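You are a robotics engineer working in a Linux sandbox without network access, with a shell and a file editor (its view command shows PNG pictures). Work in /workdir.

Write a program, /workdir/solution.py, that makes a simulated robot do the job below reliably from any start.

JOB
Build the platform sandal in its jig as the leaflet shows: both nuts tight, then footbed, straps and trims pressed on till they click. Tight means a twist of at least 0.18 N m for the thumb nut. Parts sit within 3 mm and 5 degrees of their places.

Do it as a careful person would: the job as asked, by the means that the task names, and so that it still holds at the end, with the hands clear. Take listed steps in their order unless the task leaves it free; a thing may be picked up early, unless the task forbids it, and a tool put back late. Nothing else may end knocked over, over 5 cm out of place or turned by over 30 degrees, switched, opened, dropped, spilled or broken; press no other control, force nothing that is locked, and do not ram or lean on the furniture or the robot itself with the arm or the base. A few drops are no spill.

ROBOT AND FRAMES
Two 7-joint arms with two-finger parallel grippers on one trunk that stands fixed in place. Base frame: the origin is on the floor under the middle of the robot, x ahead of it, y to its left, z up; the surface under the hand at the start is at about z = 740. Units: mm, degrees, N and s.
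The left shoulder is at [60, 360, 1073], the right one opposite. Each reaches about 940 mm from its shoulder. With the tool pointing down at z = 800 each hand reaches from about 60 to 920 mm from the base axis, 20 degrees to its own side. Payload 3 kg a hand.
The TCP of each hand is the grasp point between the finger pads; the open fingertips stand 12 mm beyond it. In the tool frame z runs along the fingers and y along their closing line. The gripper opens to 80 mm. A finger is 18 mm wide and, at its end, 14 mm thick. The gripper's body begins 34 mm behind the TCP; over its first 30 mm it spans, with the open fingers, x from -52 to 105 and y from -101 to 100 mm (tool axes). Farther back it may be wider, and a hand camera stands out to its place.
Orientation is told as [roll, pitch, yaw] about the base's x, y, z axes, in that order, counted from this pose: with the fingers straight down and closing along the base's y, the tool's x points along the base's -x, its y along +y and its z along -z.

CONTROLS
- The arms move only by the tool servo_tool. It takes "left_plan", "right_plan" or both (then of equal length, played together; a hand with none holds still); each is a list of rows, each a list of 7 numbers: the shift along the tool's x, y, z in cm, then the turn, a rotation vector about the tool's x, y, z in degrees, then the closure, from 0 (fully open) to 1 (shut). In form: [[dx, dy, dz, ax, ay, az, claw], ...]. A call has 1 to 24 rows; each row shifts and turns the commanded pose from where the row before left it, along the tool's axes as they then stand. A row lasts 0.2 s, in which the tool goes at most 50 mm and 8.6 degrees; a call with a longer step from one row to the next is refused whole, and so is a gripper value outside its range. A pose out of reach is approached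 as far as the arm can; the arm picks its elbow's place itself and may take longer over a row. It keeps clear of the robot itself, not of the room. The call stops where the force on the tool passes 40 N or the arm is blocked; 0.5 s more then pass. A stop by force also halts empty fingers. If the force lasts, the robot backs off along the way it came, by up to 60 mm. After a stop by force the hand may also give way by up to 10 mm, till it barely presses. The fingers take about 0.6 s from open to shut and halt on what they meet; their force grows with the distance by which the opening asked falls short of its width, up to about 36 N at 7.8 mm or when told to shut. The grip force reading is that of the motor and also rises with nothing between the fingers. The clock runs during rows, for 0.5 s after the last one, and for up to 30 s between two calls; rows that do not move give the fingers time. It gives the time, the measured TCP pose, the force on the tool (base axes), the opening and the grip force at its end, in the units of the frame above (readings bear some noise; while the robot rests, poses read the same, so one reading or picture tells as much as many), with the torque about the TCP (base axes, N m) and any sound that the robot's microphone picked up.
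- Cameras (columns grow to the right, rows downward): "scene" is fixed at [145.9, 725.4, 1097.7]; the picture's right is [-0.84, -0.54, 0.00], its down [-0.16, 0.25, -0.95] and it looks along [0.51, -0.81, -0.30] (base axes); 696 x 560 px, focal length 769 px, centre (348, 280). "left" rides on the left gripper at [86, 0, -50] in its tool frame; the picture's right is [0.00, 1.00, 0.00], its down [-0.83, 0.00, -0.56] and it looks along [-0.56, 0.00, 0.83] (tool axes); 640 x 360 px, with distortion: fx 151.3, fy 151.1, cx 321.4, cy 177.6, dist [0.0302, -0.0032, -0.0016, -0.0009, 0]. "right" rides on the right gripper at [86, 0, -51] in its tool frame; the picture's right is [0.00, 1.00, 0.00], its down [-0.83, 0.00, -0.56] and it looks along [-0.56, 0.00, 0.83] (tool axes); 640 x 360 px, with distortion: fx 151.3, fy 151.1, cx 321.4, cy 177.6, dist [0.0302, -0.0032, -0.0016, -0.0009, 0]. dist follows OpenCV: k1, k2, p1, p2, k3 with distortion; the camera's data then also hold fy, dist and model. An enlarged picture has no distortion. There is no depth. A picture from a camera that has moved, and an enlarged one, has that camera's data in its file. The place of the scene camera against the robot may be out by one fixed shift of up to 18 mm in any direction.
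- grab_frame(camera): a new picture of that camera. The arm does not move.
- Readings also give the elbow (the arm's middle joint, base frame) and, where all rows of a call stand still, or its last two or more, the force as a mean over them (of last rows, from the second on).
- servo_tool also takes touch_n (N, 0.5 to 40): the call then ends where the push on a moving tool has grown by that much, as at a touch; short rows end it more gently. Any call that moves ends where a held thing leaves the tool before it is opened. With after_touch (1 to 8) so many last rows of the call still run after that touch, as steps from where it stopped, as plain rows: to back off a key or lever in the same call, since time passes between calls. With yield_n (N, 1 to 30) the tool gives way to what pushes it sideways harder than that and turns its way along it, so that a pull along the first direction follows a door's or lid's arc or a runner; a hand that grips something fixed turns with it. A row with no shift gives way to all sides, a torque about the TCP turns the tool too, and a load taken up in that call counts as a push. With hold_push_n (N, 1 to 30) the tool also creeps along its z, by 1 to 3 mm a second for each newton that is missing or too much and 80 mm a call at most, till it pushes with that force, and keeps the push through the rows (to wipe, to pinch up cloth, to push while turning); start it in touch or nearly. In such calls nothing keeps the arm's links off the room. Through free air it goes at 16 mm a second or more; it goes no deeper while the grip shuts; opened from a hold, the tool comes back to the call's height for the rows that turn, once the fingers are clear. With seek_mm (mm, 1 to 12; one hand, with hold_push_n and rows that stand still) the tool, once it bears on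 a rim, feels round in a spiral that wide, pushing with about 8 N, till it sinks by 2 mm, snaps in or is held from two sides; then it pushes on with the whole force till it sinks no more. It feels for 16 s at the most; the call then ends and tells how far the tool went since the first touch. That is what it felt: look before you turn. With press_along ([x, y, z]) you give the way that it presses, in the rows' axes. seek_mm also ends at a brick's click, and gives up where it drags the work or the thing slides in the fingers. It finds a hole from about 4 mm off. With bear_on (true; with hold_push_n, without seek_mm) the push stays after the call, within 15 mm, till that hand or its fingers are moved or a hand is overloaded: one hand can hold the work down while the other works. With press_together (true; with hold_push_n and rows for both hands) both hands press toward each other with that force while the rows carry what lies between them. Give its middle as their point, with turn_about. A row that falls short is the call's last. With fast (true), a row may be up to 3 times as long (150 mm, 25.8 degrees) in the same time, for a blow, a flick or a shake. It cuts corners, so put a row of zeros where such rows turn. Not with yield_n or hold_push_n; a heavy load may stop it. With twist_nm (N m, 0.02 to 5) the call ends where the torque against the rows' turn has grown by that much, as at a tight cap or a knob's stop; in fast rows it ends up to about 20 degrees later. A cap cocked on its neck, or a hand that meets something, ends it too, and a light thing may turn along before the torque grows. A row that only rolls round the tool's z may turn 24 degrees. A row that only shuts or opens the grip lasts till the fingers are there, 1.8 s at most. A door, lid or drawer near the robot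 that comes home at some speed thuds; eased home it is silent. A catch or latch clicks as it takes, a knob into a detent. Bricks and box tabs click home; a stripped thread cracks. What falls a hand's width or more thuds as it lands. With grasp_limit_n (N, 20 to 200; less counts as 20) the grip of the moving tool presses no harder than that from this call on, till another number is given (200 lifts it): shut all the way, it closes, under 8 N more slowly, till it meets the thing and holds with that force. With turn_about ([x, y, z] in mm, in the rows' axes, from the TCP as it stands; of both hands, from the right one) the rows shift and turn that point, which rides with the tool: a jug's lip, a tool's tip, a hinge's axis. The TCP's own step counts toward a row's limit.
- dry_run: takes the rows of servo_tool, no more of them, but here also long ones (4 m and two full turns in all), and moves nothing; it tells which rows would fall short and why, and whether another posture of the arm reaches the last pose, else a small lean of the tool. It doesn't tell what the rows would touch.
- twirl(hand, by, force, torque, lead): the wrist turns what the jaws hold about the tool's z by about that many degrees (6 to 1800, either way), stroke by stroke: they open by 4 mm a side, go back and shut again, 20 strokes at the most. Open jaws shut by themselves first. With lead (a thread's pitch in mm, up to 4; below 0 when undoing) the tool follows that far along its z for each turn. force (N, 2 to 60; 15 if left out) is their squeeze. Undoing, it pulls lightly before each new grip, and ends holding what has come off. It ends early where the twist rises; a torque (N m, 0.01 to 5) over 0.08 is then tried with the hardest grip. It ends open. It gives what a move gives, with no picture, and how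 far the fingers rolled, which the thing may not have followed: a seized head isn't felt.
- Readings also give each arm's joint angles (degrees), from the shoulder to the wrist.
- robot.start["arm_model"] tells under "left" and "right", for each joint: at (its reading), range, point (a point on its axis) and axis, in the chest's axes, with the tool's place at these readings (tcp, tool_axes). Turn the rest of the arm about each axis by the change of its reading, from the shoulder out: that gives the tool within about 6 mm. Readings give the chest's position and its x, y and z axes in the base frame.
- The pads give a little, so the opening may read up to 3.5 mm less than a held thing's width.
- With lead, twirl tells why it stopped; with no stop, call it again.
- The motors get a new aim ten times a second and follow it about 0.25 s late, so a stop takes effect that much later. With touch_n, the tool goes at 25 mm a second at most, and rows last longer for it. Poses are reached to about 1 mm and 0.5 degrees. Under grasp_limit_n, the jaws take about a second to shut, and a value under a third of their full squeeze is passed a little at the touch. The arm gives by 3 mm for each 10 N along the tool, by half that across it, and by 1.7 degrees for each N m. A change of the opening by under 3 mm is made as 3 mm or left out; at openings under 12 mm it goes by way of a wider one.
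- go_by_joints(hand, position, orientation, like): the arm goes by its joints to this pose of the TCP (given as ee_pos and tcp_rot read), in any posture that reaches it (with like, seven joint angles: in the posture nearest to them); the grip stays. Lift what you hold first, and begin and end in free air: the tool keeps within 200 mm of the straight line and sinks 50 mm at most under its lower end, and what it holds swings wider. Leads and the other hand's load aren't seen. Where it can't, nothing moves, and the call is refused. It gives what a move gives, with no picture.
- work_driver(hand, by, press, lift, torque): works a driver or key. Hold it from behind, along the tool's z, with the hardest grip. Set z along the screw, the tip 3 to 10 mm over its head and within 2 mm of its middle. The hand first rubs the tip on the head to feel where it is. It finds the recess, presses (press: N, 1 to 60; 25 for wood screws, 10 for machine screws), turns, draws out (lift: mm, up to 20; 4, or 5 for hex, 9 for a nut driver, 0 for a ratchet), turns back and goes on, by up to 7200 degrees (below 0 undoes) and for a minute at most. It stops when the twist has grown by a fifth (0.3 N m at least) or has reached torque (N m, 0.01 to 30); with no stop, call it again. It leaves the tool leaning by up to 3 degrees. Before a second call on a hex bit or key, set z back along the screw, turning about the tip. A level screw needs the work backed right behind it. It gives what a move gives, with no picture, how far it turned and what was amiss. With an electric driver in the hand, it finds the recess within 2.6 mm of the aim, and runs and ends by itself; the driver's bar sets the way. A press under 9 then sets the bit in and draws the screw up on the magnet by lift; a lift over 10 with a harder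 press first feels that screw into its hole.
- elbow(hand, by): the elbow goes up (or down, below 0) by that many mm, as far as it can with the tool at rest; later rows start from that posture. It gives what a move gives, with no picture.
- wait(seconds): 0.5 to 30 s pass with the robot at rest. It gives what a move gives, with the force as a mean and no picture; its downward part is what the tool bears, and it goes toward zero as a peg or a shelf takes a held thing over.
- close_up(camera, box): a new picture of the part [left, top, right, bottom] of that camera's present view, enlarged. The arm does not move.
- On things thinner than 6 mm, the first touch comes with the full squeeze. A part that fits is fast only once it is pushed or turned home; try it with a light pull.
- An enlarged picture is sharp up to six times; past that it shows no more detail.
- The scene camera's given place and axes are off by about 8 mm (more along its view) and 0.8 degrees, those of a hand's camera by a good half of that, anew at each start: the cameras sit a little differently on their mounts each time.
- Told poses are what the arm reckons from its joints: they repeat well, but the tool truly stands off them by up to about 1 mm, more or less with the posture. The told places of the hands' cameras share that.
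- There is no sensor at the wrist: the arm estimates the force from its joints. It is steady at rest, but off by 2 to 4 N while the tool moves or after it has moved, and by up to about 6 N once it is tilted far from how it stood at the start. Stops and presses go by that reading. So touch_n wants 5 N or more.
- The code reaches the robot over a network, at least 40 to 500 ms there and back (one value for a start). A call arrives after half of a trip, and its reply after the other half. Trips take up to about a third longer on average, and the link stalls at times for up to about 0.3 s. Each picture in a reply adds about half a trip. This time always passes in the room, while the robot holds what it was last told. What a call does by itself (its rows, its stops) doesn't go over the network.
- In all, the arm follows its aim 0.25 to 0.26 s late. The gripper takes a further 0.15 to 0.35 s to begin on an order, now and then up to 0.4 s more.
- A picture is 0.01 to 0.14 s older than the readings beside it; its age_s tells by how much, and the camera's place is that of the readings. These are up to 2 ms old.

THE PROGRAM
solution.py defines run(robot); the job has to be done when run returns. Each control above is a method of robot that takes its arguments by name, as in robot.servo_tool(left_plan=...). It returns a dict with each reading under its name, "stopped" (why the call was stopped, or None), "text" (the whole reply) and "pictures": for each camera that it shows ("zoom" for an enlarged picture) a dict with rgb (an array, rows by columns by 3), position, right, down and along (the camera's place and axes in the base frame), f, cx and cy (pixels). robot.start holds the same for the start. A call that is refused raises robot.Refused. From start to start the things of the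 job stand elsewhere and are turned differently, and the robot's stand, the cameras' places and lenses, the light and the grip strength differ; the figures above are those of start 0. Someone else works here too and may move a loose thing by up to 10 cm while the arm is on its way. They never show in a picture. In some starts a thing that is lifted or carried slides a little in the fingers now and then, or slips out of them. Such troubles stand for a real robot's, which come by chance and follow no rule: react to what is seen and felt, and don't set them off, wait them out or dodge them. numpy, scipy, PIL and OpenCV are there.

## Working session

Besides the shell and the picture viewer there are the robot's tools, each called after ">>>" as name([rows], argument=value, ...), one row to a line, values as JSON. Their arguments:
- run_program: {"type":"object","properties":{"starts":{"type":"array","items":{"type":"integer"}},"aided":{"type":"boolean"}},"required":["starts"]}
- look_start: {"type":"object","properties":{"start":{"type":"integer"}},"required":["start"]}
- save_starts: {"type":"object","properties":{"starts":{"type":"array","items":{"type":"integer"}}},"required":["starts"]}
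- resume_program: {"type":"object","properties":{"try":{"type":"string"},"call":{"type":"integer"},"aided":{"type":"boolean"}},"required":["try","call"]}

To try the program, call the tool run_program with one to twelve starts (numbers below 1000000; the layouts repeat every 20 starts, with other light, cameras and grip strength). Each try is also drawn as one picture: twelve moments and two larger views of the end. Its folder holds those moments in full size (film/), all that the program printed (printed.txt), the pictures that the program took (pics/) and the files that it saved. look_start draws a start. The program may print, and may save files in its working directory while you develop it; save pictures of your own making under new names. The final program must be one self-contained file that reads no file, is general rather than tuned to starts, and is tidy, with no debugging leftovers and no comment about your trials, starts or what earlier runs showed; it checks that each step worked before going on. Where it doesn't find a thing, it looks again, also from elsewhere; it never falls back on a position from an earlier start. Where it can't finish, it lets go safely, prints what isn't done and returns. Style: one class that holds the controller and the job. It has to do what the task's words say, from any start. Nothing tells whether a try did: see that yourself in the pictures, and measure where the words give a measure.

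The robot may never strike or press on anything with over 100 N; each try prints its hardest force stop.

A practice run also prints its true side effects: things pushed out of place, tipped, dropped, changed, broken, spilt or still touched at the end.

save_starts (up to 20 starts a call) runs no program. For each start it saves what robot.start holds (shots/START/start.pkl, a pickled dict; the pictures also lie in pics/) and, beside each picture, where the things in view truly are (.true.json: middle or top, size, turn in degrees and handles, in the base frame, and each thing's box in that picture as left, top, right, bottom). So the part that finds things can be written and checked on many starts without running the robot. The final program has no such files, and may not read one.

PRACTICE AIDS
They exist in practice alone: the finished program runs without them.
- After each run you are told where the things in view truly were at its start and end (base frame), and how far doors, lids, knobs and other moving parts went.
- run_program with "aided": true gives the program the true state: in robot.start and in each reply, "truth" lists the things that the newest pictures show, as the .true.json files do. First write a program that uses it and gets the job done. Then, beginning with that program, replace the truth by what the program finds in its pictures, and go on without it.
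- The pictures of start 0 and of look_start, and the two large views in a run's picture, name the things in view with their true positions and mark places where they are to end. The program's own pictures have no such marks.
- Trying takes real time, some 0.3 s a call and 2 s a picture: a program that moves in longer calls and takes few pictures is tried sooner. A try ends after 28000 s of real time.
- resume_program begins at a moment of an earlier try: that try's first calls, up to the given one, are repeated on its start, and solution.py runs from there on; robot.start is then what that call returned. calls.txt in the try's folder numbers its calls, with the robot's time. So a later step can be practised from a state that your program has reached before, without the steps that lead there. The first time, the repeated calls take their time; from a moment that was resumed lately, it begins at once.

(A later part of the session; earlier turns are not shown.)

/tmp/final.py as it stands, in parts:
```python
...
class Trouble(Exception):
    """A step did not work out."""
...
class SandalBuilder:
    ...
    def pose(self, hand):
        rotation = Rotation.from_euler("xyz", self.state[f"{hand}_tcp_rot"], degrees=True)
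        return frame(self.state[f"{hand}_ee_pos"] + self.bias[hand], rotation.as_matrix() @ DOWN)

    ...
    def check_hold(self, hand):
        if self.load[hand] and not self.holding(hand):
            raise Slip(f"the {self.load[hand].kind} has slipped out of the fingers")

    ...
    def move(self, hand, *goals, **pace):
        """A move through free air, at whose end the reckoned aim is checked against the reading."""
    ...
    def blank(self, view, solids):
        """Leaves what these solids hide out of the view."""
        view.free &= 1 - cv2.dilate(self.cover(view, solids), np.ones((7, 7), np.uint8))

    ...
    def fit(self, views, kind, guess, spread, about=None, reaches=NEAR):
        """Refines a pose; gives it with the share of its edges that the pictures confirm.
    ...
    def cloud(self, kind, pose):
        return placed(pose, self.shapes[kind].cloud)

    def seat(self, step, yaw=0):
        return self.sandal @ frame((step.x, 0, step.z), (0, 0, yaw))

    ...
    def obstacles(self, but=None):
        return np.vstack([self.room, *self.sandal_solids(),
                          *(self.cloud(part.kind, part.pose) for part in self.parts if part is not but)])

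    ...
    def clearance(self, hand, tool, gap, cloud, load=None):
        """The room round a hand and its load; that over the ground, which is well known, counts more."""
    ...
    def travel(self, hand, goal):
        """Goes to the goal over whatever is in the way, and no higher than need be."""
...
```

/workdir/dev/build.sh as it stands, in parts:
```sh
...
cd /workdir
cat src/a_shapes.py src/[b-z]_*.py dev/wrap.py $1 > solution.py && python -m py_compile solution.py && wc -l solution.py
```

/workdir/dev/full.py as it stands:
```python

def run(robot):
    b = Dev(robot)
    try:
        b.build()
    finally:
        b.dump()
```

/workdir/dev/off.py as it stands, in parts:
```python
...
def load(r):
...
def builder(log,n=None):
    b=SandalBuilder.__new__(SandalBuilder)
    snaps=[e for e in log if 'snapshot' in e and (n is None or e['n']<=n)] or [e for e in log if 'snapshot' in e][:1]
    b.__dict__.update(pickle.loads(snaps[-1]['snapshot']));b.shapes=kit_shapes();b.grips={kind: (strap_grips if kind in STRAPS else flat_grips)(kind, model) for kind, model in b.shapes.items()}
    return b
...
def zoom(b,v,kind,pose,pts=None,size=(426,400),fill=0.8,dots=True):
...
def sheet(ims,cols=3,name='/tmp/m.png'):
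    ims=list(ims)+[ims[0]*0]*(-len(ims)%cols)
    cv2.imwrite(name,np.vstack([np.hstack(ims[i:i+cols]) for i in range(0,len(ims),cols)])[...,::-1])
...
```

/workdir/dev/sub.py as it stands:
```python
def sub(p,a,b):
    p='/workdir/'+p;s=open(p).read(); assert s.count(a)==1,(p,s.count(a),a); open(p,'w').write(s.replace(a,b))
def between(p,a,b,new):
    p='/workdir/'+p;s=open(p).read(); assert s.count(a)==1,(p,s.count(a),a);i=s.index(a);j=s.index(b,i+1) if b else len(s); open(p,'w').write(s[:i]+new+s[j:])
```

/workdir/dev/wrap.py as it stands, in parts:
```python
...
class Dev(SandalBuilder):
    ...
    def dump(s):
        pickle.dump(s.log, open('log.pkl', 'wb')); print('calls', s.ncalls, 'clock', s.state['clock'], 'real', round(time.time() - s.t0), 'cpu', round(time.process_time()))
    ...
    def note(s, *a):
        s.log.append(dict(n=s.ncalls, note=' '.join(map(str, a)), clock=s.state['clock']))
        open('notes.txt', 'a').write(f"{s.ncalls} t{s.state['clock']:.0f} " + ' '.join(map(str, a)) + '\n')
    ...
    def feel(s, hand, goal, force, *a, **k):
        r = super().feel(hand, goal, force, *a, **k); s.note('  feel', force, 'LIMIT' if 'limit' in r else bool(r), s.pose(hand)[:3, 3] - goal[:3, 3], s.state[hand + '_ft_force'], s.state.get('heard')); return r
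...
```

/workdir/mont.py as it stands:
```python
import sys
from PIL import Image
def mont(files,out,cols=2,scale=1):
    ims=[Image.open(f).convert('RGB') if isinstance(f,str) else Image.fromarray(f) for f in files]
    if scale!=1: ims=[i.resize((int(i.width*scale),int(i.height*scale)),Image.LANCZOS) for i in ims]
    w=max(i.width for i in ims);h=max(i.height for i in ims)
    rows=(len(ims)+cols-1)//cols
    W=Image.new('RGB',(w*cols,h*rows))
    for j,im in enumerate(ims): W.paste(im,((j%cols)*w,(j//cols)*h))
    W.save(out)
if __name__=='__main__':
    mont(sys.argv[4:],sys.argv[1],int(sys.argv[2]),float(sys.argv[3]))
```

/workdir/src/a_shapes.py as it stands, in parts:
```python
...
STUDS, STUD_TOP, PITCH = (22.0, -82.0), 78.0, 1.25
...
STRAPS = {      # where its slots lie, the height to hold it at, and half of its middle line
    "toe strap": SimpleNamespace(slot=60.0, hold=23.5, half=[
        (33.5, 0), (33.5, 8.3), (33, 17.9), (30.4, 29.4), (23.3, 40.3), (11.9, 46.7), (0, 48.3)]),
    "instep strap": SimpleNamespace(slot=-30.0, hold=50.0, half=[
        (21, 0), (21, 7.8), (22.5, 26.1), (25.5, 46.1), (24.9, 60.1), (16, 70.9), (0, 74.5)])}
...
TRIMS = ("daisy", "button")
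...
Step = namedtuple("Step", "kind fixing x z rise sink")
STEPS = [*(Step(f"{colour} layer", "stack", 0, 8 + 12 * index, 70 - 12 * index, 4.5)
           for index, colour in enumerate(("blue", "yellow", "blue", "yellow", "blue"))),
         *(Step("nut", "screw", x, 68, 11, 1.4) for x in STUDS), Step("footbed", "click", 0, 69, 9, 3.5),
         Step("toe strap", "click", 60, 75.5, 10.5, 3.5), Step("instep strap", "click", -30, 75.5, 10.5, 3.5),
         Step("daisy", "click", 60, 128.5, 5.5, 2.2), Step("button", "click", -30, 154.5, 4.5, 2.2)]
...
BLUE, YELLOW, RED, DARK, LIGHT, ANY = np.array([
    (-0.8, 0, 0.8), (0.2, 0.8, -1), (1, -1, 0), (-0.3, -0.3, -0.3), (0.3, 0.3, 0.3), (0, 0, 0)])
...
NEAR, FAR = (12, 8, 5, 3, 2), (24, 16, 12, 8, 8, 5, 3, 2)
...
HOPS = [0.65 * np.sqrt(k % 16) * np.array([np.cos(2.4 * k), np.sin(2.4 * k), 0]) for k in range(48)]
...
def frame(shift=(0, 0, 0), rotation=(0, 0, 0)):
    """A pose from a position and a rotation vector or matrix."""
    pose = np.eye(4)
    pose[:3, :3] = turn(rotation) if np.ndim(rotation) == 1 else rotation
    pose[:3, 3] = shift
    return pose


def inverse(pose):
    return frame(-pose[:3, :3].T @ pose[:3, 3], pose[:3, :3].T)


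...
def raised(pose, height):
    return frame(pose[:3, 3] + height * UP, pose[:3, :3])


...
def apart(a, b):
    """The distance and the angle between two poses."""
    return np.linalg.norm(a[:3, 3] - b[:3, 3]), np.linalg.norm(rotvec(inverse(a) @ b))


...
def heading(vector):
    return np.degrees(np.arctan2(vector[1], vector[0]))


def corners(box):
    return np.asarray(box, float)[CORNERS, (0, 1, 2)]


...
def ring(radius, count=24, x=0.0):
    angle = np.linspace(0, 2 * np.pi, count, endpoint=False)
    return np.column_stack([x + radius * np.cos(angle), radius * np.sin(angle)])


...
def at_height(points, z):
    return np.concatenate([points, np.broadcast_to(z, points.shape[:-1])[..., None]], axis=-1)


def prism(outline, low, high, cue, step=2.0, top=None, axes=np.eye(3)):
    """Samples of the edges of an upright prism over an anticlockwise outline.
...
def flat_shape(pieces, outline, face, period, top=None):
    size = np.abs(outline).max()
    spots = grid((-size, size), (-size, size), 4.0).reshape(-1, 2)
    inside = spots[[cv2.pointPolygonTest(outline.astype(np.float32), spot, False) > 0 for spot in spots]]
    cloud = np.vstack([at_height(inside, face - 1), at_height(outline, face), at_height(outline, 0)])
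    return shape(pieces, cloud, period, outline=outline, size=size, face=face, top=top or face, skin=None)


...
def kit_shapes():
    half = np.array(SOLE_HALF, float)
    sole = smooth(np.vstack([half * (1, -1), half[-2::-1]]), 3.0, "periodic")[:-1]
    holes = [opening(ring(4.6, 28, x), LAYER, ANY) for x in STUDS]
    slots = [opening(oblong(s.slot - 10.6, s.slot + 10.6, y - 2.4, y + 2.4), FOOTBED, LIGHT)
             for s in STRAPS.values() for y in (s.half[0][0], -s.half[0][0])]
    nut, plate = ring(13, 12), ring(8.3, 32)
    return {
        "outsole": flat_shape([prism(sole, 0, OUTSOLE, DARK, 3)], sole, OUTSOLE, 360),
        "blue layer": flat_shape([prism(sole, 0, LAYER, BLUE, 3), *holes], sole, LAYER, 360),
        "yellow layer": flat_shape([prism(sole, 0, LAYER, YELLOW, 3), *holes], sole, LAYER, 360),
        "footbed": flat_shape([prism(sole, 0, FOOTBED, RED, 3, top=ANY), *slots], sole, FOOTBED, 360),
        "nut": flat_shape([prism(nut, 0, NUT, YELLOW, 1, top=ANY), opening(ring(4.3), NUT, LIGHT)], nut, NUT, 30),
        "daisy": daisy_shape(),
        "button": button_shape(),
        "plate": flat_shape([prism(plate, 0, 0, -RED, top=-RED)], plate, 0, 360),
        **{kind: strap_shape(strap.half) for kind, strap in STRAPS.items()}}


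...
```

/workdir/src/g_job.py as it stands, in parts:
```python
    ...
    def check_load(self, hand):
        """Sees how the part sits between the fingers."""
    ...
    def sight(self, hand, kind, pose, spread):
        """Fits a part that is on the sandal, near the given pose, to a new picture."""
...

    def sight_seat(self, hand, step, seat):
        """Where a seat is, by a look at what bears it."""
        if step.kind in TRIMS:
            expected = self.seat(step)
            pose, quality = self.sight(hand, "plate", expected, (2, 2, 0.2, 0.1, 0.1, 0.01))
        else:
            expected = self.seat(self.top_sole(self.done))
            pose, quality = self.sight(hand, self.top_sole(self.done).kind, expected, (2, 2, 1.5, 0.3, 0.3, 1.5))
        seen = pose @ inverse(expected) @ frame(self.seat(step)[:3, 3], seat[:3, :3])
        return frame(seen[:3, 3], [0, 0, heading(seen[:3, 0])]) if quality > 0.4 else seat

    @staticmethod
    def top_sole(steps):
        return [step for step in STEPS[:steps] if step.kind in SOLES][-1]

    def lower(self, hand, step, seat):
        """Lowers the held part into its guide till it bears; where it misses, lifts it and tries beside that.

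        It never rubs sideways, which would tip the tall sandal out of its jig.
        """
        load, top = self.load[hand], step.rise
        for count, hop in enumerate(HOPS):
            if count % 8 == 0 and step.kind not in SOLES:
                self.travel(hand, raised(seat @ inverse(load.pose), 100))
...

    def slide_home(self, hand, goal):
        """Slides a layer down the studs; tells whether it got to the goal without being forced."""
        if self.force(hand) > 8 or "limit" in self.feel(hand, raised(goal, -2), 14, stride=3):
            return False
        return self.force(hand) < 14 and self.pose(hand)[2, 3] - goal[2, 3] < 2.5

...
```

```bash
cd /workdir/dev; cat > /tmp/a.py <<'E'
from off import *
import re
def stud_shape():
    return flat_shape([prism(ring(4), -9, -2.5, -BLUE, 0.7), prism(ring(3), 0, 0, -BLUE, 0.7)], ring(4), 0, 360)
R=[];ims=[]
for d in sorted(sum([glob.glob(f'/workdir/runs/{r}_*') for r in ('028','029','031')],[])):
    log,V=load(d); vs={v.n:v for v in V}
    done=None;lastv=None
    for i,e in enumerate(log):
        if 'note' in e and e['note'].startswith('STEP'): done=int(e['note'].split()[1])
        if 'view' in e and 'check_load' in e['tag']: lastv=vs[e['n']]
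        if 'note' in e and e['note'].strip().startswith('hop') and done in (5,6):
            b=builder(log,e['n']); b.shapes['stud']=stud_shape(); v=lastv; b.lens[v.hand]=v.lens
            fits=[f for f in log if f.get('fit')=='nut' and f['views']==[v.n]]
            f=fits[0]; bf=max(fits,key=lambda f:f['q']); f=bf if bf['q']>f['q']+0.12 else f
            ld=inverse(v.tool)@f['pose']
            rep=[x for x in log[:i] if 'reply' in x and x['control']=='servo_tool'][-1]['reply']; b.state=rep; T=b.pose(v.hand)
            exp=b.sandal@frame((STEPS[done].x,0,STUD_TOP))
            b.blank(v,[b.cloud('nut',f['pose'])])
            p,q=b.fit([v],'stud',exp,(2,2,0.01,0.01,0.01,0.01))
            h=float(e['note'].split()[-2])
            off=T[:3,:3].T@((T@ld)[:3,3]-p[:3,3])
            R.append((d[-2:],done,int(e['note'].split()[1]),q,*off,h,*(p-exp)[:2,3],*ld[:3,3],T[2,3]))
            if e['note'].split()[1]=='0' and len(ims)<24: ims.append(zoom(b,v,'stud',p,pts=corners([(-9,-9,-10),(9,9,3)]),size=(210,210)))
sheet(ims,6)
pickle.dump(R,open('/tmp/R.pkl','wb'))
for r in R: print(r[0],r[1],r[2],' '.join(f'{x:.2f}' if k==0 else f'{x:.1f}' for k,x in enumerate(r[3:])))
E
python - < /tmp/a.py
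```

```text
46 5 0 0.77 -0.4 0.1 2.1 7.7 -0.3 0.4 1.9 0.1 13.3 839.3
46 6 0 0.79 -1.2 -0.5 -0.6 10.9 0.7 -0.3 -0.3 0.5 12.0 840.6
46 6 1 0.79 -0.9 0.3 -0.5 10.8 0.7 -0.3 -0.3 0.5 12.0 840.5
46 6 2 0.79 -1.3 -0.8 -0.5 10.8 0.7 -0.3 -0.3 0.5 12.0 840.5
46 6 3 0.79 -1.7 1.1 -0.5 10.8 0.7 -0.3 -0.3 0.5 12.0 840.5
46 6 4 0.79 0.4 0.1 1.9 8.4 0.7 -0.3 -0.3 0.5 12.0 838.1
49 5 0 0.68 0.2 -0.4 1.5 8.2 0.2 0.1 1.3 -0.2 11.9 839.2
49 6 0 0.69 0.6 -0.0 1.9 8.5 0.4 -0.0 1.5 -0.1 12.7 839.6
50 5 0 0.75 0.5 -0.1 1.1 8.2 -0.1 -1.0 2.6 -0.7 12.5 840.6
50 6 0 0.80 0.1 0.4 1.7 8.5 -1.0 0.3 0.9 0.6 12.4 840.0
52 5 0 0.77 -0.1 -1.8 -0.3 10.2 -0.1 0.8 0.9 1.3 12.7 841.3
52 5 1 0.77 1.0 -0.3 1.7 8.2 -0.1 0.8 0.9 1.3 12.7 839.3
52 6 0 0.73 0.1 -2.8 -0.4 10.2 0.1 0.3 0.4 1.2 12.7 841.4
52 6 1 0.73 0.7 -2.2 -0.5 10.2 0.1 0.3 0.4 1.2 12.7 841.4
52 6 2 0.73 0.4 -3.1 -0.4 10.2 0.1 0.3 0.4 1.2 12.7 841.4
52 6 3 0.73 -1.1 -2.0 -0.2 10.0 0.1 0.3 0.4 1.2 12.7 841.2
52 6 4 0.73 1.9 -2.1 -0.4 10.2 0.1 0.3 0.4 1.2 12.7 841.4
52 6 5 0.73 -0.1 -4.2 -0.0 9.8 0.1 0.3 0.4 1.2 12.7 841.0
52 6 6 0.73 -0.6 0.2 2.3 7.5 0.1 0.3 0.4 1.2 12.7 838.7
53 5 0 0.75 0.1 -1.4 0.3 9.7 -0.1 0.5 0.6 0.0 12.7 840.0
53 5 1 0.75 -0.2 -0.0 2.2 7.8 -0.1 0.5 0.6 0.0 12.7 838.1
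53 6 0 0.76 -0.4 -1.7 -0.3 10.5 0.0 -0.0 1.3 0.1 12.6 840.5
53 6 1 0.76 0.6 -0.6 1.1 9.1 0.0 -0.0 1.3 0.1 12.6 839.1
54 5 0 0.79 -1.1 0.0 2.1 7.4 0.7 -0.3 0.7 -0.5 12.3 838.5
54 6 0 0.76 -0.1 -0.6 -2.5 13.4 0.1 -0.3 0.2 -0.4 12.9 843.7
54 6 1 0.76 -0.3 0.8 -1.8 12.7 0.1 -0.3 0.2 -0.4 12.9 843.0
54 6 2 0.76 1.3 -1.9 -4.0 14.9 0.1 -0.3 0.2 -0.4 12.9 845.2
54 6 3 0.76 -1.2 -0.4 -1.8 12.7 0.1 -0.3 0.2 -0.4 12.9 843.0
54 6 4 0.76 0.5 0.7 -1.9 12.8 0.1 -0.3 0.2 -0.4 12.9 843.1
54 6 5 0.76 -0.1 -2.6 -4.0 14.9 0.1 -0.3 0.2 -0.4 12.9 845.2
54 6 6 0.76 -1.6 -0.1 -4.3 15.2 0.1 -0.3 0.2 -0.4 12.9 845.5
54 6 0 0.74 0.0 0.2 1.6 8.8 0.1 -0.4 0.3 -0.5 12.7 839.3
62 5 0 0.77 -0.0 -0.2 2.0 8.3 0.2 0.4 0.8 -0.1 12.7 838.5
62 6 0 0.77 -0.9 -0.0 -0.4 10.7 0.3 -0.3 1.7 0.1 11.5 839.6
62 6 1 0.77 1.1 0.4 1.8 8.5 0.3 -0.3 1.7 0.1 11.5 837.4
63 5 0 0.70 0.9 -0.1 1.2 8.4 0.5 0.2 0.1 -0.4 11.6 839.1
63 6 0 0.70 -0.8 -0.4 -1.0 11.0 0.4 -0.0 -0.0 -0.4 14.0 843.7
63 6 1 0.70 -1.3 0.0 -1.0 11.0 0.4 -0.0 -0.0 -0.4 14.0 843.7
63 6 2 0.70 -0.2 -1.8 -1.3 11.3 0.4 -0.0 -0.0 -0.4 14.0 844.0
63 6 3 0.70 -1.7 -0.4 -1.1 11.1 0.4 -0.0 -0.0 -0.4 14.0 843.8
63 6 4 0.70 0.7 -0.0 1.0 9.0 0.4 -0.0 -0.0 -0.4 14.0 841.7
67 5 0 0.60 0.8 -0.1 1.2 8.6 0.5 0.3 0.6 0.5 12.3 838.3
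67 6 0 0.61 -2.0 0.1 2.1 7.6 0.4 -0.3 0.8 0.5 12.8 837.9
68 5 0 0.70 0.2 -0.1 1.9 7.7 0.2 0.0 1.4 0.0 12.5 838.2
68 6 0 0.76 0.3 0.3 1.8 8.3 0.2 -0.4 1.0 -0.0 12.4 838.1
76 5 0 0.73 -0.3 0.1 -0.7 10.4 0.7 -0.2 -0.2 -0.1 12.9 841.4
76 5 1 0.73 0.7 0.5 1.6 8.1 0.7 -0.2 -0.2 -0.1 12.9 839.1
76 6 0 0.77 0.6 0.3 2.1 8.3 0.0 0.4 1.5 -0.2 13.0 838.8
78 5 0 0.69 0.2 -0.1 2.1 8.1 0.2 0.1 1.5 0.5 13.1 838.6
78 6 0 0.73 0.1 -0.2 2.2 8.8 -0.5 -0.1 2.9 0.5 13.0 838.4
60 5 0 0.81 -1.2 0.3 -0.1 10.2 0.1 -0.6 1.3 -1.0 12.9 840.6
60 5 1 0.76 0.2 -0.0 1.9 8.2 0.4 -0.4 1.8 -1.0 12.7 838.4
60 6 0 0.73 0.8 0.2 2.0 8.3 0.0 0.7 1.0 -0.3 13.0 838.5
61 5 0 0.74 -0.1 -0.3 1.8 8.4 -0.1 0.1 0.4 0.3 13.2 838.5
61 6 0 0.74 0.5 -0.2 1.7 8.6 0.7 0.2 0.9 -0.4 13.4 838.8
64 5 0 0.70 0.4 0.3 -0.4 9.8 -0.5 0.5 0.4 -0.2 12.7 840.9
64 5 1 0.73 1.2 0.8 1.6 7.8 0.1 0.0 0.6 -0.2 12.7 839.0
64 6 0 0.58 1.0 -1.0 1.9 8.9 0.5 -0.2 1.2 -0.3 12.5 838.4
65 5 0 0.76 -0.3 -0.1 0.1 9.8 -0.0 0.5 0.5 0.3 13.5 840.9
65 5 1 0.74 -0.0 0.7 2.1 7.8 0.2 0.2 0.7 0.4 13.6 839.0
65 6 0 0.70 0.1 -0.1 1.9 8.7 0.2 -0.3 0.1 0.2 13.0 838.6
66 5 0 0.65 -0.2 0.2 1.6 7.6 0.2 0.6 0.2 0.1 12.5 839.4
66 6 0 0.64 -0.7 -0.5 2.1 8.1 0.2 -0.2 0.6 0.1 12.7 839.0
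69 5 0 0.77 -0.9 -0.7 -0.2 10.2 -0.0 0.2 0.8 -0.5 12.7 840.7
69 5 1 0.78 0.4 0.4 2.2 7.8 -0.3 -0.0 0.5 -0.4 12.9 838.5
69 6 0 0.65 1.1 0.3 1.6 9.1 0.9 0.3 1.8 -0.5 12.3 838.4
70 5 0 0.70 0.8 0.3 2.1 7.9 0.6 0.1 0.5 0.1 12.7 838.6
70 6 0 0.55 -0.0 0.1 1.6 9.1 1.0 -0.9 -0.1 0.2 12.8 839.3
71 5 0 0.74 0.8 -0.3 1.9 7.8 0.3 0.2 0.1 -0.0 12.3 838.6
71 6 0 0.65 0.4 0.5 1.7 9.0 0.4 0.3 0.2 -0.0 12.7 839.1
72 5 0 0.77 -0.7 -0.3 1.8 8.2 0.3 0.1 0.2 -0.1 12.4 838.5
72 6 0 0.70 0.3 0.1 1.7 8.9 1.0 0.1 1.1 -0.2 12.3 838.4
73 5 0 0.76 -1.2 0.6 -0.3 10.2 -0.2 -0.1 1.3 -0.2 12.4 839.9
73 5 1 0.75 -1.2 0.8 0.1 9.8 -0.1 0.1 1.1 -0.2 12.8 839.9
73 5 2 0.72 -0.3 -0.7 -0.3 10.2 0.1 0.4 3.4 -0.1 12.5 840.0
73 5 3 0.76 -2.1 -0.1 -0.7 10.6 -0.1 0.6 3.7 -0.1 12.2 840.1
73 5 4 0.74 0.8 0.2 1.6 8.3 -0.2 0.7 3.5 -0.1 12.3 837.9
73 6 0 0.71 1.2 0.3 1.3 9.1 -0.4 -0.7 1.3 -0.5 12.6 838.4
74 5 0 0.60 -1.0 1.1 -0.1 10.2 -0.4 -0.8 -0.1 0.1 13.0 840.7
74 5 1 0.66 0.2 0.4 2.0 8.1 0.6 -0.3 0.1 0.1 13.0 838.7
74 6 0 0.79 -0.8 -0.8 -0.5 10.4 -0.2 0.6 0.3 0.2 12.5 840.5
74 6 1 0.79 0.2 -0.2 1.8 8.2 -0.6 0.5 0.3 0.2 12.4 838.2
75 5 0 0.73 -0.4 0.0 1.8 8.1 0.3 0.2 1.2 -0.3 12.8 838.9
75 6 0 0.70 0.5 -0.1 1.6 9.0 0.5 -0.6 0.3 -0.1 13.8 840.2
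81 5 0 0.73 -0.4 -1.3 -0.5 10.5 -0.5 1.3 1.2 1.3 12.7 840.8
81 5 1 0.75 0.6 -0.0 1.9 8.2 -0.8 1.4 0.5 1.3 12.8 838.5
81 6 0 0.71 -1.8 0.4 -0.7 10.8 0.1 -0.4 1.1 -0.2 12.1 840.4
81 6 1 0.70 0.1 -0.5 0.4 9.7 0.2 -0.4 1.6 -0.2 11.7 838.9
81 6 2 0.70 -1.8 -0.3 -1.1 11.3 -0.0 -0.6 2.0 -0.2 11.8 840.7
81 6 3 0.70 -1.9 0.7 -1.0 11.2 -0.1 -0.4 2.3 -0.2 11.7 840.4
81 6 4 0.76 -0.5 -0.7 -1.5 11.7 0.1 -0.6 2.2 -0.1 11.6 840.9
81 6 5 0.70 -2.8 0.8 -1.1 11.3 0.0 -0.7 2.3 -0.1 11.6 840.5
81 6 6 0.68 0.3 0.6 0.9 9.2 -0.2 -0.5 2.0 -0.1 11.8 838.5
```

View /tmp/m.png

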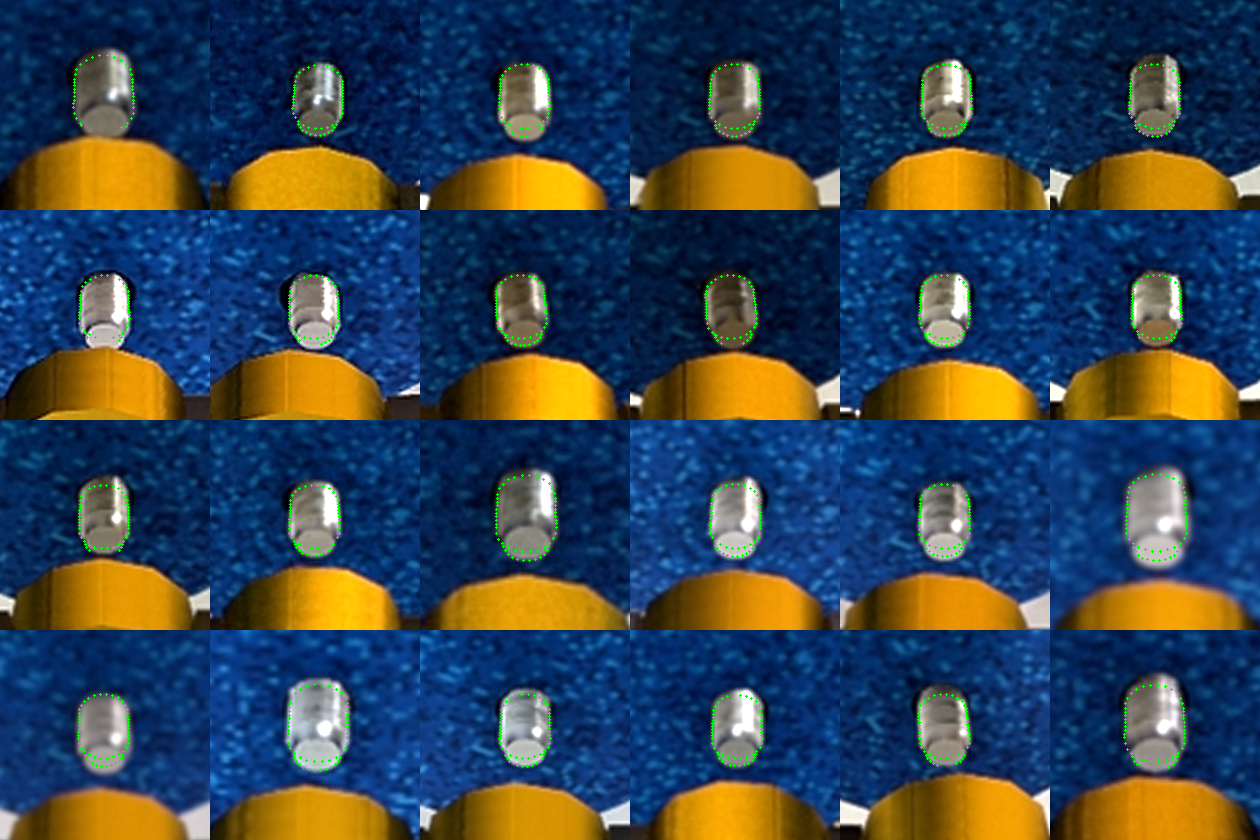

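```bash
cd /workdir/dev; cat > /tmp/a.py <<'E'
import pickle,glob,re,os
for d in sorted(glob.glob('/workdir/runs/02[1-9]_*')):
    if not os.path.exists(d+'/log.pkl'): continue
    log=pickle.load(open(d+'/log.pkl','rb'))
    kind=None
    for i,e in enumerate(log):
        n=e.get('note','')
        if n.startswith('take '): kind=n.split()[1]
        if n.startswith('TROUBLE') and kind in('nut','daisy','button') and re.search('slipped|purpose|left the tool|came off',n):
            name={'nut':'thumb nut','daisy':'daisy trim','button':'strap button'}[kind]
            seen=set()
            for f in log[i:]:
                if f.get('note','').startswith('take '): break
                for t in f.get('truth') or []:
                    if t['name']==name: seen.add((*map(int,t['centre']),t['tilt']))
            out=[t for t in (next((f['truth'] for f in log if f.get('truth') and any(t['name']=='sandal outsole' for t in f['truth'])),[])) if t['name']=='sandal outsole']
            print(d[-11:],kind,n[-45:],out and out[0]['centre'][:2],sorted(seen))
E
python - < /tmp/a.py
```

```text
021_start20 daisy the commanded pose is now the measured one)') [580.0, -80.0] [(656, -294, 758, 0)]
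021_start20 daisy the commanded pose is now the measured one)') [580.0, -80.0] [(655, -294, 758, 0)]
021_start27 button ('the button has slipped out of the fingers') [580.0, -180.0] [(670, -205, 757, 0)]
021_start30 nut w_down'] Trouble('the nut came off its stud') [580.0, -30.0] [(579, -52, 823, 0), (580, 52, 823, 0), (581, -51, 823, 0), (581, 53, 823, 0)]
021_start35 daisy the commanded pose is now the measured one)') [630.0, -80.0] [(728, -79, 758, 0)]
023_start20 nut the commanded pose is now the measured one)') [580.0, -80.0] [(580, -102, 823, 0), (649, 6, 755, 0)]
023_start33 nut the commanded pose is now the measured one)') [580.0, -30.0] [(577, -128, 823, 0), (620, -164, 755, 0)]
024_start22 nut _out', 'lower'] Trouble('dropped on purpose') [680.0, -130.0] [(697, -165, 823, 0), (755, -346, 755, 0)]
024_start22 nut the commanded pose is now the measured one)') [680.0, -130.0] [(680, -152, 823, 0), (719, -303, 755, 180)]
024_start22 nut the commanded pose is now the measured one)') [680.0, -130.0] [(680, -152, 823, 0), (713, -271, 755, 180)]
024_start22 nut the commanded pose is now the measured one)') [680.0, -130.0] [(680, -152, 823, 0), (747, -307, 755, 180)]
024_start22 nut the commanded pose is now the measured one)') [680.0, -130.0] []
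024_start33 button the commanded pose is now the measured one)') [580.0, -30.0] [(562, 185, 757, 0)]
025_start22 nut ravel', 'move'] Trouble('dropped on purpose') [680.0, -130.0] [(698, -167, 823, 0), (756, -345, 755, 0)]
025_start25 nut ravel', 'move'] Trouble('dropped on purpose') [630.0, -180.0] [(630, -203, 823, 0), (699, -80, 755, 0)]
025_start28 nut ravel', 'move'] Trouble('dropped on purpose') [680.0, -30.0] [(671, -84, 823, 180), (753, -118, 755, 0)]
025_start29 nut ravel', 'move'] Trouble('dropped on purpose') [580.0, -130.0] [(617, -249, 755, 0), (653, -266, 762, 90), (660, -228, 755, 0)]
025_start31 nut ravel', 'move'] Trouble('dropped on purpose') [630.0, -180.0] [(626, -173, 823, 0), (630, -202, 823, 0)]
025_start33 nut the commanded pose is now the measured one)') [580.0, -30.0] [(566, -245, 755, 0), (650, -117, 755, 0)]
025_start33 nut ravel', 'move'] Trouble('dropped on purpose') [580.0, -30.0] [(573, -98, 823, 0), (580, -52, 823, 0)]
025_start33 button ravel', 'move'] Trouble('dropped on purpose') [580.0, -30.0] [(818, 10, 751, 90)]
026_start49 nut lip('the nut has slipped out of the fingers') [580.0, -130.0] [(653, -51, 755, 0), (656, 84, 755, 0)]
028_start52 button ('the button has slipped out of the fingers') [580.0, -80.0] [(654, -296, 757, 0)]
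028_start63 nut lip('the nut has slipped out of the fingers') [580.0, -30.0] [(564, -244, 755, 0), (691, -120, 755, 0)]
029_start60 daisy p('the daisy has slipped out of the fingers') [580.0, -80.0] [(690, -52, 758, 0)]
```

```bash
cd /workdir/runs; for r in 025_start28 025_start29 025_start33 024_start22; do echo == $r; cat $r/printed.txt | cut -c1-150; done; grep -n "STEP [56]" -A0 025_start28/notes.txt; grep -E "STEP [5-7]|take nut|hop|twirl|twists|TROUBLE|DROP|sight nut" 025_start28/notes.txt | cut -c1-170 | sed -n 5,60p
```

```text
== 025_start28
Step 2: the yellow layer is not where it was.
Step 2: dropped on purpose.
Step 6: dropped on purpose.
Step 6: the nut did not get tight.
Step 6: the nut did not get tight.
Step 6: the nut did not get tight.
Step 6: the nut did not get tight.
Step 6: the nut did not get tight.
Step 6: the nut did not get tight.
Step 6: the nut did not get tight.
Step 6: the nut did not get tight.
Step 6: the nut did not get tight.
Not fitted: nut, nut, footbed, toe strap, instep strap, daisy, button.
calls 812 clock 5361.5 real 12386 cpu 184
== 025_start29
Step 1: the blue layer is not where it was.
Step 2: dropped on purpose.
Step 6: dropped on purpose.
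Step 6: the nut is not where it was.
Step 6: the hand met something on its way to the nut.
Step 6: the hand met something on its way to the nut.
Step 6: the hand met something on its way to the nut.
Step 6: the hand met something on its way to the nut.
Step 6: the hand met something on its way to the nut.
Step 6: the hand met something on its way to the nut.
Step 6: the hand met something on its way to the nut.
Step 6: the hand met something on its way to the nut.
Not fitted: nut, nut, footbed, toe strap, instep strap, daisy, button.
calls 1670 clock 3032.8 real 5124 cpu 777
== 025_start33
Step 1: the blue layer has slid too far in the fingers.
Step 2: the right arm did not get through (stopped in row 3 (right hand): the held thing left the tool; the commanded pose is now the measured one).
Step 4: dropped on purpose.
Step 6: the right arm did not get through (stopped in row 7 (right hand): the held thing left the tool; the commanded pose is now the measured one).
Step 7: dropped on purpose.
Step 12: dropped on purpose.
Step 12: the button is not where it was.
Step 12: no button was found.
Step 12: no hand can take the button where it lies.
Step 12: no button was found.
Step 12: no button was found.
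Step 12: the button is not where it was.
Step 12: no button was found.
Step 12: the button is not where it was.
Step 12: the button is not where it was.
Not fitted: button.
calls 1879 clock 2793.1 real 5190 cpu 270
== 024_start22
Step 5: dropped on purpose.
Step 6: dropped on purpose.
Step 7: the right arm did not get through (stopped in row 5 (right hand): the held thing left the tool; the commanded pose is now the measured one).
Step 7: the right arm did not get through (stopped in row 5 (right hand): the held thing left the tool; the commanded pose is now the measured one).
Step 7: no hand can take the nut where it lies.
Step 7: no hand can take the nut where it lies.
Step 7: the right arm did not get through (stopped in row 4 (right hand): the held thing left the tool; the commanded pose is now the measured one).
Step 7: the right arm did not get through (stopped in row 3 (right hand): the held thing left the tool; the commanded pose is now the measured one).
Not fitted: nut, footbed, toe strap, instep strap, daisy, button.
calls 708 clock 1204.0 real 2636 cpu 214
131:556 t1058 STEP 5 nut 
--
140:570 t1086 STEP 5 nut AGAIN
--
162:647 t1661 STEP 5 nut AGAIN
--
175:667 t2122 STEP 5 nut AGAIN
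--
188:687 t2585 STEP 5 nut AGAIN
--
201:707 t3046 STEP 5 nut AGAIN
--
214:727 t3506 STEP 5 nut AGAIN
--
227:747 t3968 STEP 5 nut AGAIN
--
240:767 t4428 STEP 5 nut AGAIN
--
253:787 t4890 STEP 5 nut AGAIN
399 t761    hop 0 [0. 0. 0.] [ -0.5   0.4 -45.5] 45.5 False
405 t769    hop 1 [-0.4  0.5  0. ] [ -1.7   1.6 -57.2] 57.2 False
410 t775    hop 2 [ 0.9 -0.1 -0. ] [  0.3   0.5 -46. ] 46.0 False
430 t808    hop 0 [0. 0. 0.] [  0.6  -0.1 -45.4] 45.4 False
435 t815    hop 1 [ 0.4 -0.5  0. ] [  0.7  -0.6 -34. ] 34.0 False
441 t823    hop 2 [-0.9  0.1 -0. ] [ -0.7   0.1 -45. ] 45.0 False
446 t829    hop 3 [0.9 0.7 0. ] [  1.    0.5 -45.3] 45.3 False
451 t835    hop 4 [-0.2 -1.3  0. ] [ -0.9  -1.5 -33.7] 33.7 False
465 t866 take nut right w 26.0 [790.  61. 769.  16. -15. 225.] cost 8.1
531 t1016    hop 0 [0. 0. 0.] [ -0.6   0.2 -21.5] 21.5 False
550 t1051    hop 0 [0. 0. 0.] [ 0.3  0.4 -9.7] 9.7 False
556 t1058 STEP 5 nut 
563 t1076 take nut right w 26.0 [ 755. -244.  765.   -0.   -1.  -30.] cost 5.5
567 t1082 DROP nut 0.96 [ 23.6  -0.7 168.3]
570 t1086 TROUBLE ['lower', 'lower', 'travel', 'move'] Trouble('dropped on purpose')
570 t1086 STEP 5 nut AGAIN
577 t1096   sight nut q0.42 [ 0.3 -0.2  1.3] [ 1.2  0.1 -0.6]
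578 t1096   sight nut q0.42 [-0.9 -0.8  0.2] [-0.4  0.5  2.1]
579 t1096   sight nut q0.42 [1.  0.6 0.6] [ 0.1  0.5 -1.3]
631 t1205 take nut right w 26.0 [672. -83. 832.  -0.  -0.  16.] cost 7.5
640 t1216    hop 0 [0. 0. 0.] [ 0.5  0.3 -0.8] 0.8 False
641 t1281    twirl  [679.8 -50.9 830.7]
642 t1344    twirl  [679.9 -51.5 830.7]
643 t1407    twirl  [680.3 -52.9 830.9]
644 t1470    twirl  [680.8 -52.8 830.6]
645 t1534    twirl  [680.1 -51.2 830.4]
646 t1598    twirl  [680.1 -52.  830.2]
647 t1661    twirl  [679.6 -52.2 829.8]
647 t1661 TROUBLE ['attempt', 'carry_out', 'carry_out', 'screw_down'] Trouble('the nut did not get tight')
647 t1661 STEP 5 nut AGAIN
654 t1669   sight nut q0.80 [ 0.2 -0.8  1.1] [ 0.1 -1.  -0.3]
655 t1669   sight nut q0.79 [-0.1 -0.3 -3. ] [ 0.4 -1.  -1.2]
656 t1669   sight nut q0.43 [ 0.3 -0.9 -1.6] [-0.8 -0.   1.4]
661 t1743    twirl  [678.9 -53.  831.8]
662 t1806    twirl  [679.9 -52.8 833.2]
663 t1870    twirl  [679.5 -53.1 833.8]
664 t1933    twirl  [679.4 -52.5 834.9]
665 t1996    twirl  [679.9 -52.9 835.7]
666 t2059    twirl  [678.8 -51.7 838.5]
667 t2122    twirl  [678.6 -52.2 838.8]
667 t2122 TROUBLE ['attempt', 'attempt', 'take_up', 'screw_down'] Trouble('the nut did not get tight')
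667 t2122 STEP 5 nut AGAIN
674 t2131   sight nut q0.81 [-1.2 -0.4  0.8] [-0.9  0.5  2.1]
675 t2131   sight nut q0.80 [-1.3  0.2 -3.4] [-0.5 -0.   2.5]
676 t2131   sight nut q0.46 [-0.9 -0.6 -2.1] [-0.9  0.   2.6]
681 t2204    twirl  [678.9 -52.1 831.8]
682 t2268    twirl  [678.8 -52.  832.2]
683 t2332    twirl  [678.8 -53.6 831.7]
684 t2395    twirl  [680.  -51.6 831.1]
685 t2459    twirl  [679.4 -51.3 830.6]
686 t2522    twirl  [679.6 -52.8 830.2]
687 t2585    twirl  [679.9 -51.8 830.3]
687 t2585 TROUBLE ['attempt', 'attempt', 'take_up', 'screw_down'] Trouble('the nut did not get tight')
687 t2585 STEP 5 nut AGAIN
694 t2594   sight nut q0.77 [ 0.1 -1.1  0.8] [-0.3 -0.7 -1.2]
695 t2594   sight nut q0.78 [-0.2 -0.6 -3.1] [-0.  -0.7 -3. ]
```

```bash
cd /workdir/dev; cat > /tmp/a.py <<'E'
from off import *
def st(base,sh,r,cue=-BLUE,nobase=False):
    p=prism(ring(4), base, sh, cue, 0.7)
    if nobase: p={k:c[p['point'][:,2]>base] for k,c in p.items()}
    return flat_shape([p, prism(ring(r), 10, 10, cue, 0.7)], ring(4), 10, 360)
VAR={'a':st(1,7.5,3),'b':st(0,8,3),'c':st(0,8,3,nobase=True),'d':st(0,8,3.1),'e':flat_shape([prism(ring(3.9),0,9,-BLUE,0.7)],ring(4),10,360)}
R={k:[] for k in VAR}
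for d in sorted(sum([glob.glob(f'/workdir/runs/{r}_*') for r in ('028','029','031')],[])):
    log,V=load(d); vs={v.n:v for v in V}
    done=None;lastv=None
    for i,e in enumerate(log):
        if 'note' in e and e['note'].startswith('STEP'): done=int(e['note'].split()[1])
        if 'view' in e and 'check_load' in e['tag']: lastv=vs[e['n']]
        if 'note' in e and e['note'].strip().startswith('hop') and done in (5,6):
            b=builder(log,e['n']); v=lastv; b.lens[v.hand]=v.lens
            fits=[f for f in log if f.get('fit')=='nut' and f['views']==[v.n]]
            f=fits[0]; bf=max(fits,key=lambda f:f['q']); f=bf if bf['q']>f['q']+0.12 else f
            ld=inverse(v.tool)@f['pose']
            rep=[x for x in log[:i] if 'reply' in x and x['control']=='servo_tool'][-1]['reply']; b.state=rep; T=b.pose(v.hand)
            b.blank(v,[b.cloud('nut',f['pose'])]); h=float(e['note'].split()[-2])
            if h>12: continue
            for k,m in VAR.items():
                b.shapes['stud']=m; exp=b.seat(STEPS[done])
                p,q=b.fit([v],'stud',exp,(2,2,0.01,0.01,0.01,0.01))
                worst=max(apart(p,b.fit([v],'stud',frame(dd)@exp,(2,2,0.01,0.01,0.01,0.01))[0])[0] for dd in ((3,0,0),(-3,0,0),(0,3,0),(0,-3,0))) if k=='b' else 0
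                off=T[:3,:3].T@((T@ld)[:3,3]-p[:3,3])
                R[k].append((q,*off,h,worst))
for k,r in R.items():
    r=np.array(r);hit=r[:,4]<9.4
    print(k,'q',np.percentile(r[:,0],[0,10,50]).round(2).tolist(),'hits mean',r[hit,1:3].mean(0).round(2).tolist(),'sd',r[hit,1:3].std(0).round(2).tolist(),'miss mean',r[~hit,1:3].mean(0).round(2).tolist(),'worst',np.sort(r[:,5])[-5:].round(1))
E
python - < /tmp/a.py
```

```text
a q [0.55, 0.65, 0.73] hits mean [0.25, 0.04] sd [0.63, 0.34] miss mean [-0.84, -0.68] worst [0. 0. 0. 0. 0.]
b q [0.68, 0.77, 0.86] hits mean [0.52, 0.02] sd [0.6, 0.33] miss mean [-0.46, -0.69] worst [3.8 3.9 4.  4.1 4.6]
c q [0.68, 0.78, 0.87] hits mean [0.7, 0.02] sd [0.58, 0.34] miss mean [-0.38, -0.7] worst [0. 0. 0. 0. 0.]
d q [0.69, 0.78, 0.86] hits mean [0.47, 0.02] sd [0.6, 0.33] miss mean [-0.52, -0.7] worst [0. 0. 0. 0. 0.]
e q [0.65, 0.79, 0.86] hits mean [0.18, 0.02] sd [0.56, 0.34] miss mean [-0.75, -0.68] worst [0. 0. 0. 0. 0.]
```

```bash
cd /workdir/dev; cat > /tmp/a.py <<'E'
from off import *
m=flat_shape([prism(ring(4),0,9,-BLUE,0.7)],ring(4),9,360)
R=[];ims=[]
for d in sorted(sum([glob.glob(f'/workdir/runs/{r}_*') for r in ('028','029','031')],[])):
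    log,V=load(d); vs={v.n:v for v in V}
    done=None;lastv=None
    for i,e in enumerate(log):
        if 'note' in e and e['note'].startswith('STEP'): done=int(e['note'].split()[1])
        if 'view' in e and 'check_load' in e['tag']: lastv=vs[e['n']]
        if 'note' in e and e['note'].strip().startswith('hop 0') and done in (5,6):
            b=builder(log,e['n']); v=lastv; b.lens[v.hand]=v.lens
            f=[f for f in log if f.get('fit')=='nut' and f['views']==[v.n]][0]
            b.blank(v,[b.cloud('nut',f['pose'])]); b.shapes['stud']=m; exp=b.seat(STEPS[done])
            p,q=b.fit([v],'stud',exp,(2,2,0.01,0.01,0.01,0.01))
            for r in (2,3,4,5):
              for dd in at_height(ring(r,4),0):
                for k,(sp,re) in enumerate([((2,2),NEAR),((3,3),NEAR),((3,3),FAR)]):
                    p2,q2=b.fit([v],'stud',frame(dd)@p,(*sp,0.01,0.01,0.01,0.01),reaches=re)
                    R.append((r,k,apart(p,p2)[0],q2))
R=np.array(R)
for k in range(3):
    for r in (2,3,4,5):
        s=R[(R[:,0]==r)&(R[:,1]==k)];bad=s[:,2]>0.5
        print(k,r,len(s),'bad',bad.sum(),'bad q max',s[bad,3].max(initial=0).round(2),'good q min',s[~bad,3].min(initial=1).round(2),'median err',np.median(s[~bad,2]).round(2))
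E
python - < /tmp/a.py
```

```text
0 2 204 bad 61 bad q max 0.94 good q min 0.68 median err 0.24
0 3 204 bad 144 bad q max 0.93 good q min 0.71 median err 0.25
0 4 204 bad 204 bad q max 0.72 good q min 1.0 median err nan
0 5 204 bad 204 bad q max 0.72 good q min 1.0 median err nan
1 2 204 bad 17 bad q max 0.93 good q min 0.72 median err 0.12
1 3 204 bad 54 bad q max 0.94 good q min 0.72 median err 0.19
1 4 204 bad 121 bad q max 0.93 good q min 0.68 median err 0.14
1 5 204 bad 204 bad q max 0.85 good q min 1.0 median err nan
2 2 204 bad 17 bad q max 0.93 good q min 0.72 median err 0.13
2 3 204 bad 52 bad q max 0.94 good q min 0.74 median err 0.19
2 4 204 bad 119 bad q max 0.93 good q min 0.69 median err 0.13
2 5 204 bad 145 bad q max 0.9 good q min 0.65 median err 0.19
numpy/_core/fromnumeric.py:3860: RuntimeWarning: Mean of empty slice.
  return _methods._mean(a, axis=axis, dtype=dtype,
numpy/_core/_methods.py:144: RuntimeWarning: invalid value encountered in scalar divide
  ret = ret.dtype.type(ret / rcount)
```

```bash
cd /workdir/dev; sed -i 's/\[((2,2),NEAR),((3,3),NEAR),((3,3),FAR)\]/[((8,8),NEAR),((15,15),NEAR),((15,15),FAR)]/; s/exp,(2,2,/exp,(8,8,/' /tmp/a.py; python - < /tmp/a.py 2>/dev/null
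```

```text
0 2 204 bad 0 bad q max 0.0 good q min 0.74 median err 0.03
0 3 204 bad 1 bad q max 0.8 good q min 0.74 median err 0.03
0 4 204 bad 2 bad q max 0.86 good q min 0.74 median err 0.04
0 5 204 bad 8 bad q max 0.85 good q min 0.74 median err 0.05
1 2 204 bad 0 bad q max 0.0 good q min 0.75 median err 0.02
1 3 204 bad 0 bad q max 0.0 good q min 0.74 median err 0.02
1 4 204 bad 0 bad q max 0.0 good q min 0.74 median err 0.02
1 5 204 bad 0 bad q max 0.0 good q min 0.74 median err 0.03
2 2 204 bad 0 bad q max 0.0 good q min 0.74 median err 0.02
2 3 204 bad 0 bad q max 0.0 good q min 0.75 median err 0.02
2 4 204 bad 0 bad q max 0.0 good q min 0.75 median err 0.02
2 5 204 bad 0 bad q max 0.0 good q min 0.74 median err 0.02
```

```bash
cd /workdir/dev; cat > /tmp/a.py <<'E'
from sub import *
sub('src/a_shapes.py','''        "plate": flat_shape([prism(plate, 0, 0, -RED, top=-RED)], plate, 0, 360),
''','''        "plate": flat_shape([prism(plate, 0, 0, -RED, top=-RED)], plate, 0, 360),
        "stud": flat_shape([prism(ring(4), 0, 9, -BLUE, 0.7)], ring(4), 9, 360),
''')
sub('src/a_shapes.py','Step("nut", "screw", x, 68, 11, 1.4)','Step("nut", "screw", x, 68, 11, 1.2)')
between('src/g_job.py','    def sight_seat(','    @staticmethod\n    def top_sole','''    def sight_seat(self, hand, step, seat):
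        """Where a seat is, by a look at what bears it."""
        if step.kind in TRIMS:
            kind, expected, spread = "plate", self.seat(step), (2, 2, 0.2, 0.1, 0.1, 0.01)
        elif step.kind == "nut":
            kind, expected, spread = "stud", self.seat(step), (15, 15, 0.01, 0.01, 0.01, 0.01)
        else:
            sole = self.top_sole(self.done)
            kind, expected, spread = sole.kind, self.seat(sole), (2, 2, 1.5, 0.3, 0.3, 1.5)
        pose, quality = self.sight(hand, kind, expected, spread)
        seen = pose @ inverse(expected) @ frame(self.seat(step)[:3, 3], seat[:3, :3])
        return frame(seen[:3, 3], [0, 0, heading(seen[:3, 0])]) if quality > 0.4 else seat

''')
between('src/g_job.py','    def lower(','    def slide_home','''    def line_up(self, hand, step, seat, afresh):
        """Brings the held part over its seat and looks at both; gives the seat as it is now known."""
        load = self.load[hand]
        if afresh and step.kind in (*STRAPS, *TRIMS):       # from closer by they would hide their seats
            self.travel(hand, raised(seat @ inverse(load.pose), 100))
            seat = self.sight_seat(hand, step, seat)
        self.travel(hand, raised(seat @ inverse(load.pose), step.rise + 17))
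        self.check_load(hand)
        return self.sight_seat(hand, step, seat) if step.kind == "nut" else seat

    def touch_down(self, hand, step, goal):
        """Lowers the held part toward the goal till it bears; gives how far above the goal that is."""
        self.move(hand, raised(goal, step.rise + 7), raised(goal, step.rise + 4), stride=6)
        for force in (6, 9):        # a touch far too early may be no more than the arm's own friction
            self.feel(hand, raised(goal, max(step.rise - 12, -2)), force, stride=4)
            height = self.pose(hand)[2, 3] - goal[2, 3]
            if height < step.rise + 2:
                break
        self.check_hold(hand)
        return height

    def lower(self, hand, step, seat):
        """Lowers the held part into its guide till it bears; where it misses, lifts it and tries beside that.

        It never rubs sideways, which would tip the tall sandal out of its jig.
        """
        load, top, rim = self.load[hand], step.rise, np.inf
        for count, hop in enumerate(HOPS):
            seat = self.line_up(hand, step, seat, afresh=count % 8 == 0)
            goal = frame(hop) @ seat @ inverse(load.pose)
            if self.clearance(hand, raised(goal, 3), load.width + 4, self.obstacles()) < 0.5:
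                raise Trouble(f"the {step.kind} has slid too far in the fingers")
            if step.kind == "nut":      # it sinks so little that it takes a touch beside its hole to tell
                beside = goal @ frame((0, 3, 0))
                rim = self.touch_down(hand, step, beside)
                self.move(hand, raised(beside, step.rise + 7), stride=8)
            height = self.touch_down(hand, step, goal)
            self.note("   hop", count, goal[:3, :3].T @ hop, goal[:3, :3].T @ (self.pose(hand)[:3, 3] - goal[:3, 3] + hop) , round(height, 1), self.clicked, round(rim, 1))
            if height > step.rise + 4 and count > 2:
                break
            top = np.clip(height, top, step.rise + 1.5)
            sunk = height < min(top, rim) - step.sink
            if self.clicked or sunk and (step.fixing != "stack" or self.slide_home(hand, goal)):
                return
            self.move(hand, raised(goal, step.rise + 7), stride=8)
        raise Trouble(f"the {step.kind} would not go onto its seat")

''')
E
python - < /tmp/a.py; bash build.sh dev/full.py
```

```text
1680 solution.py
```

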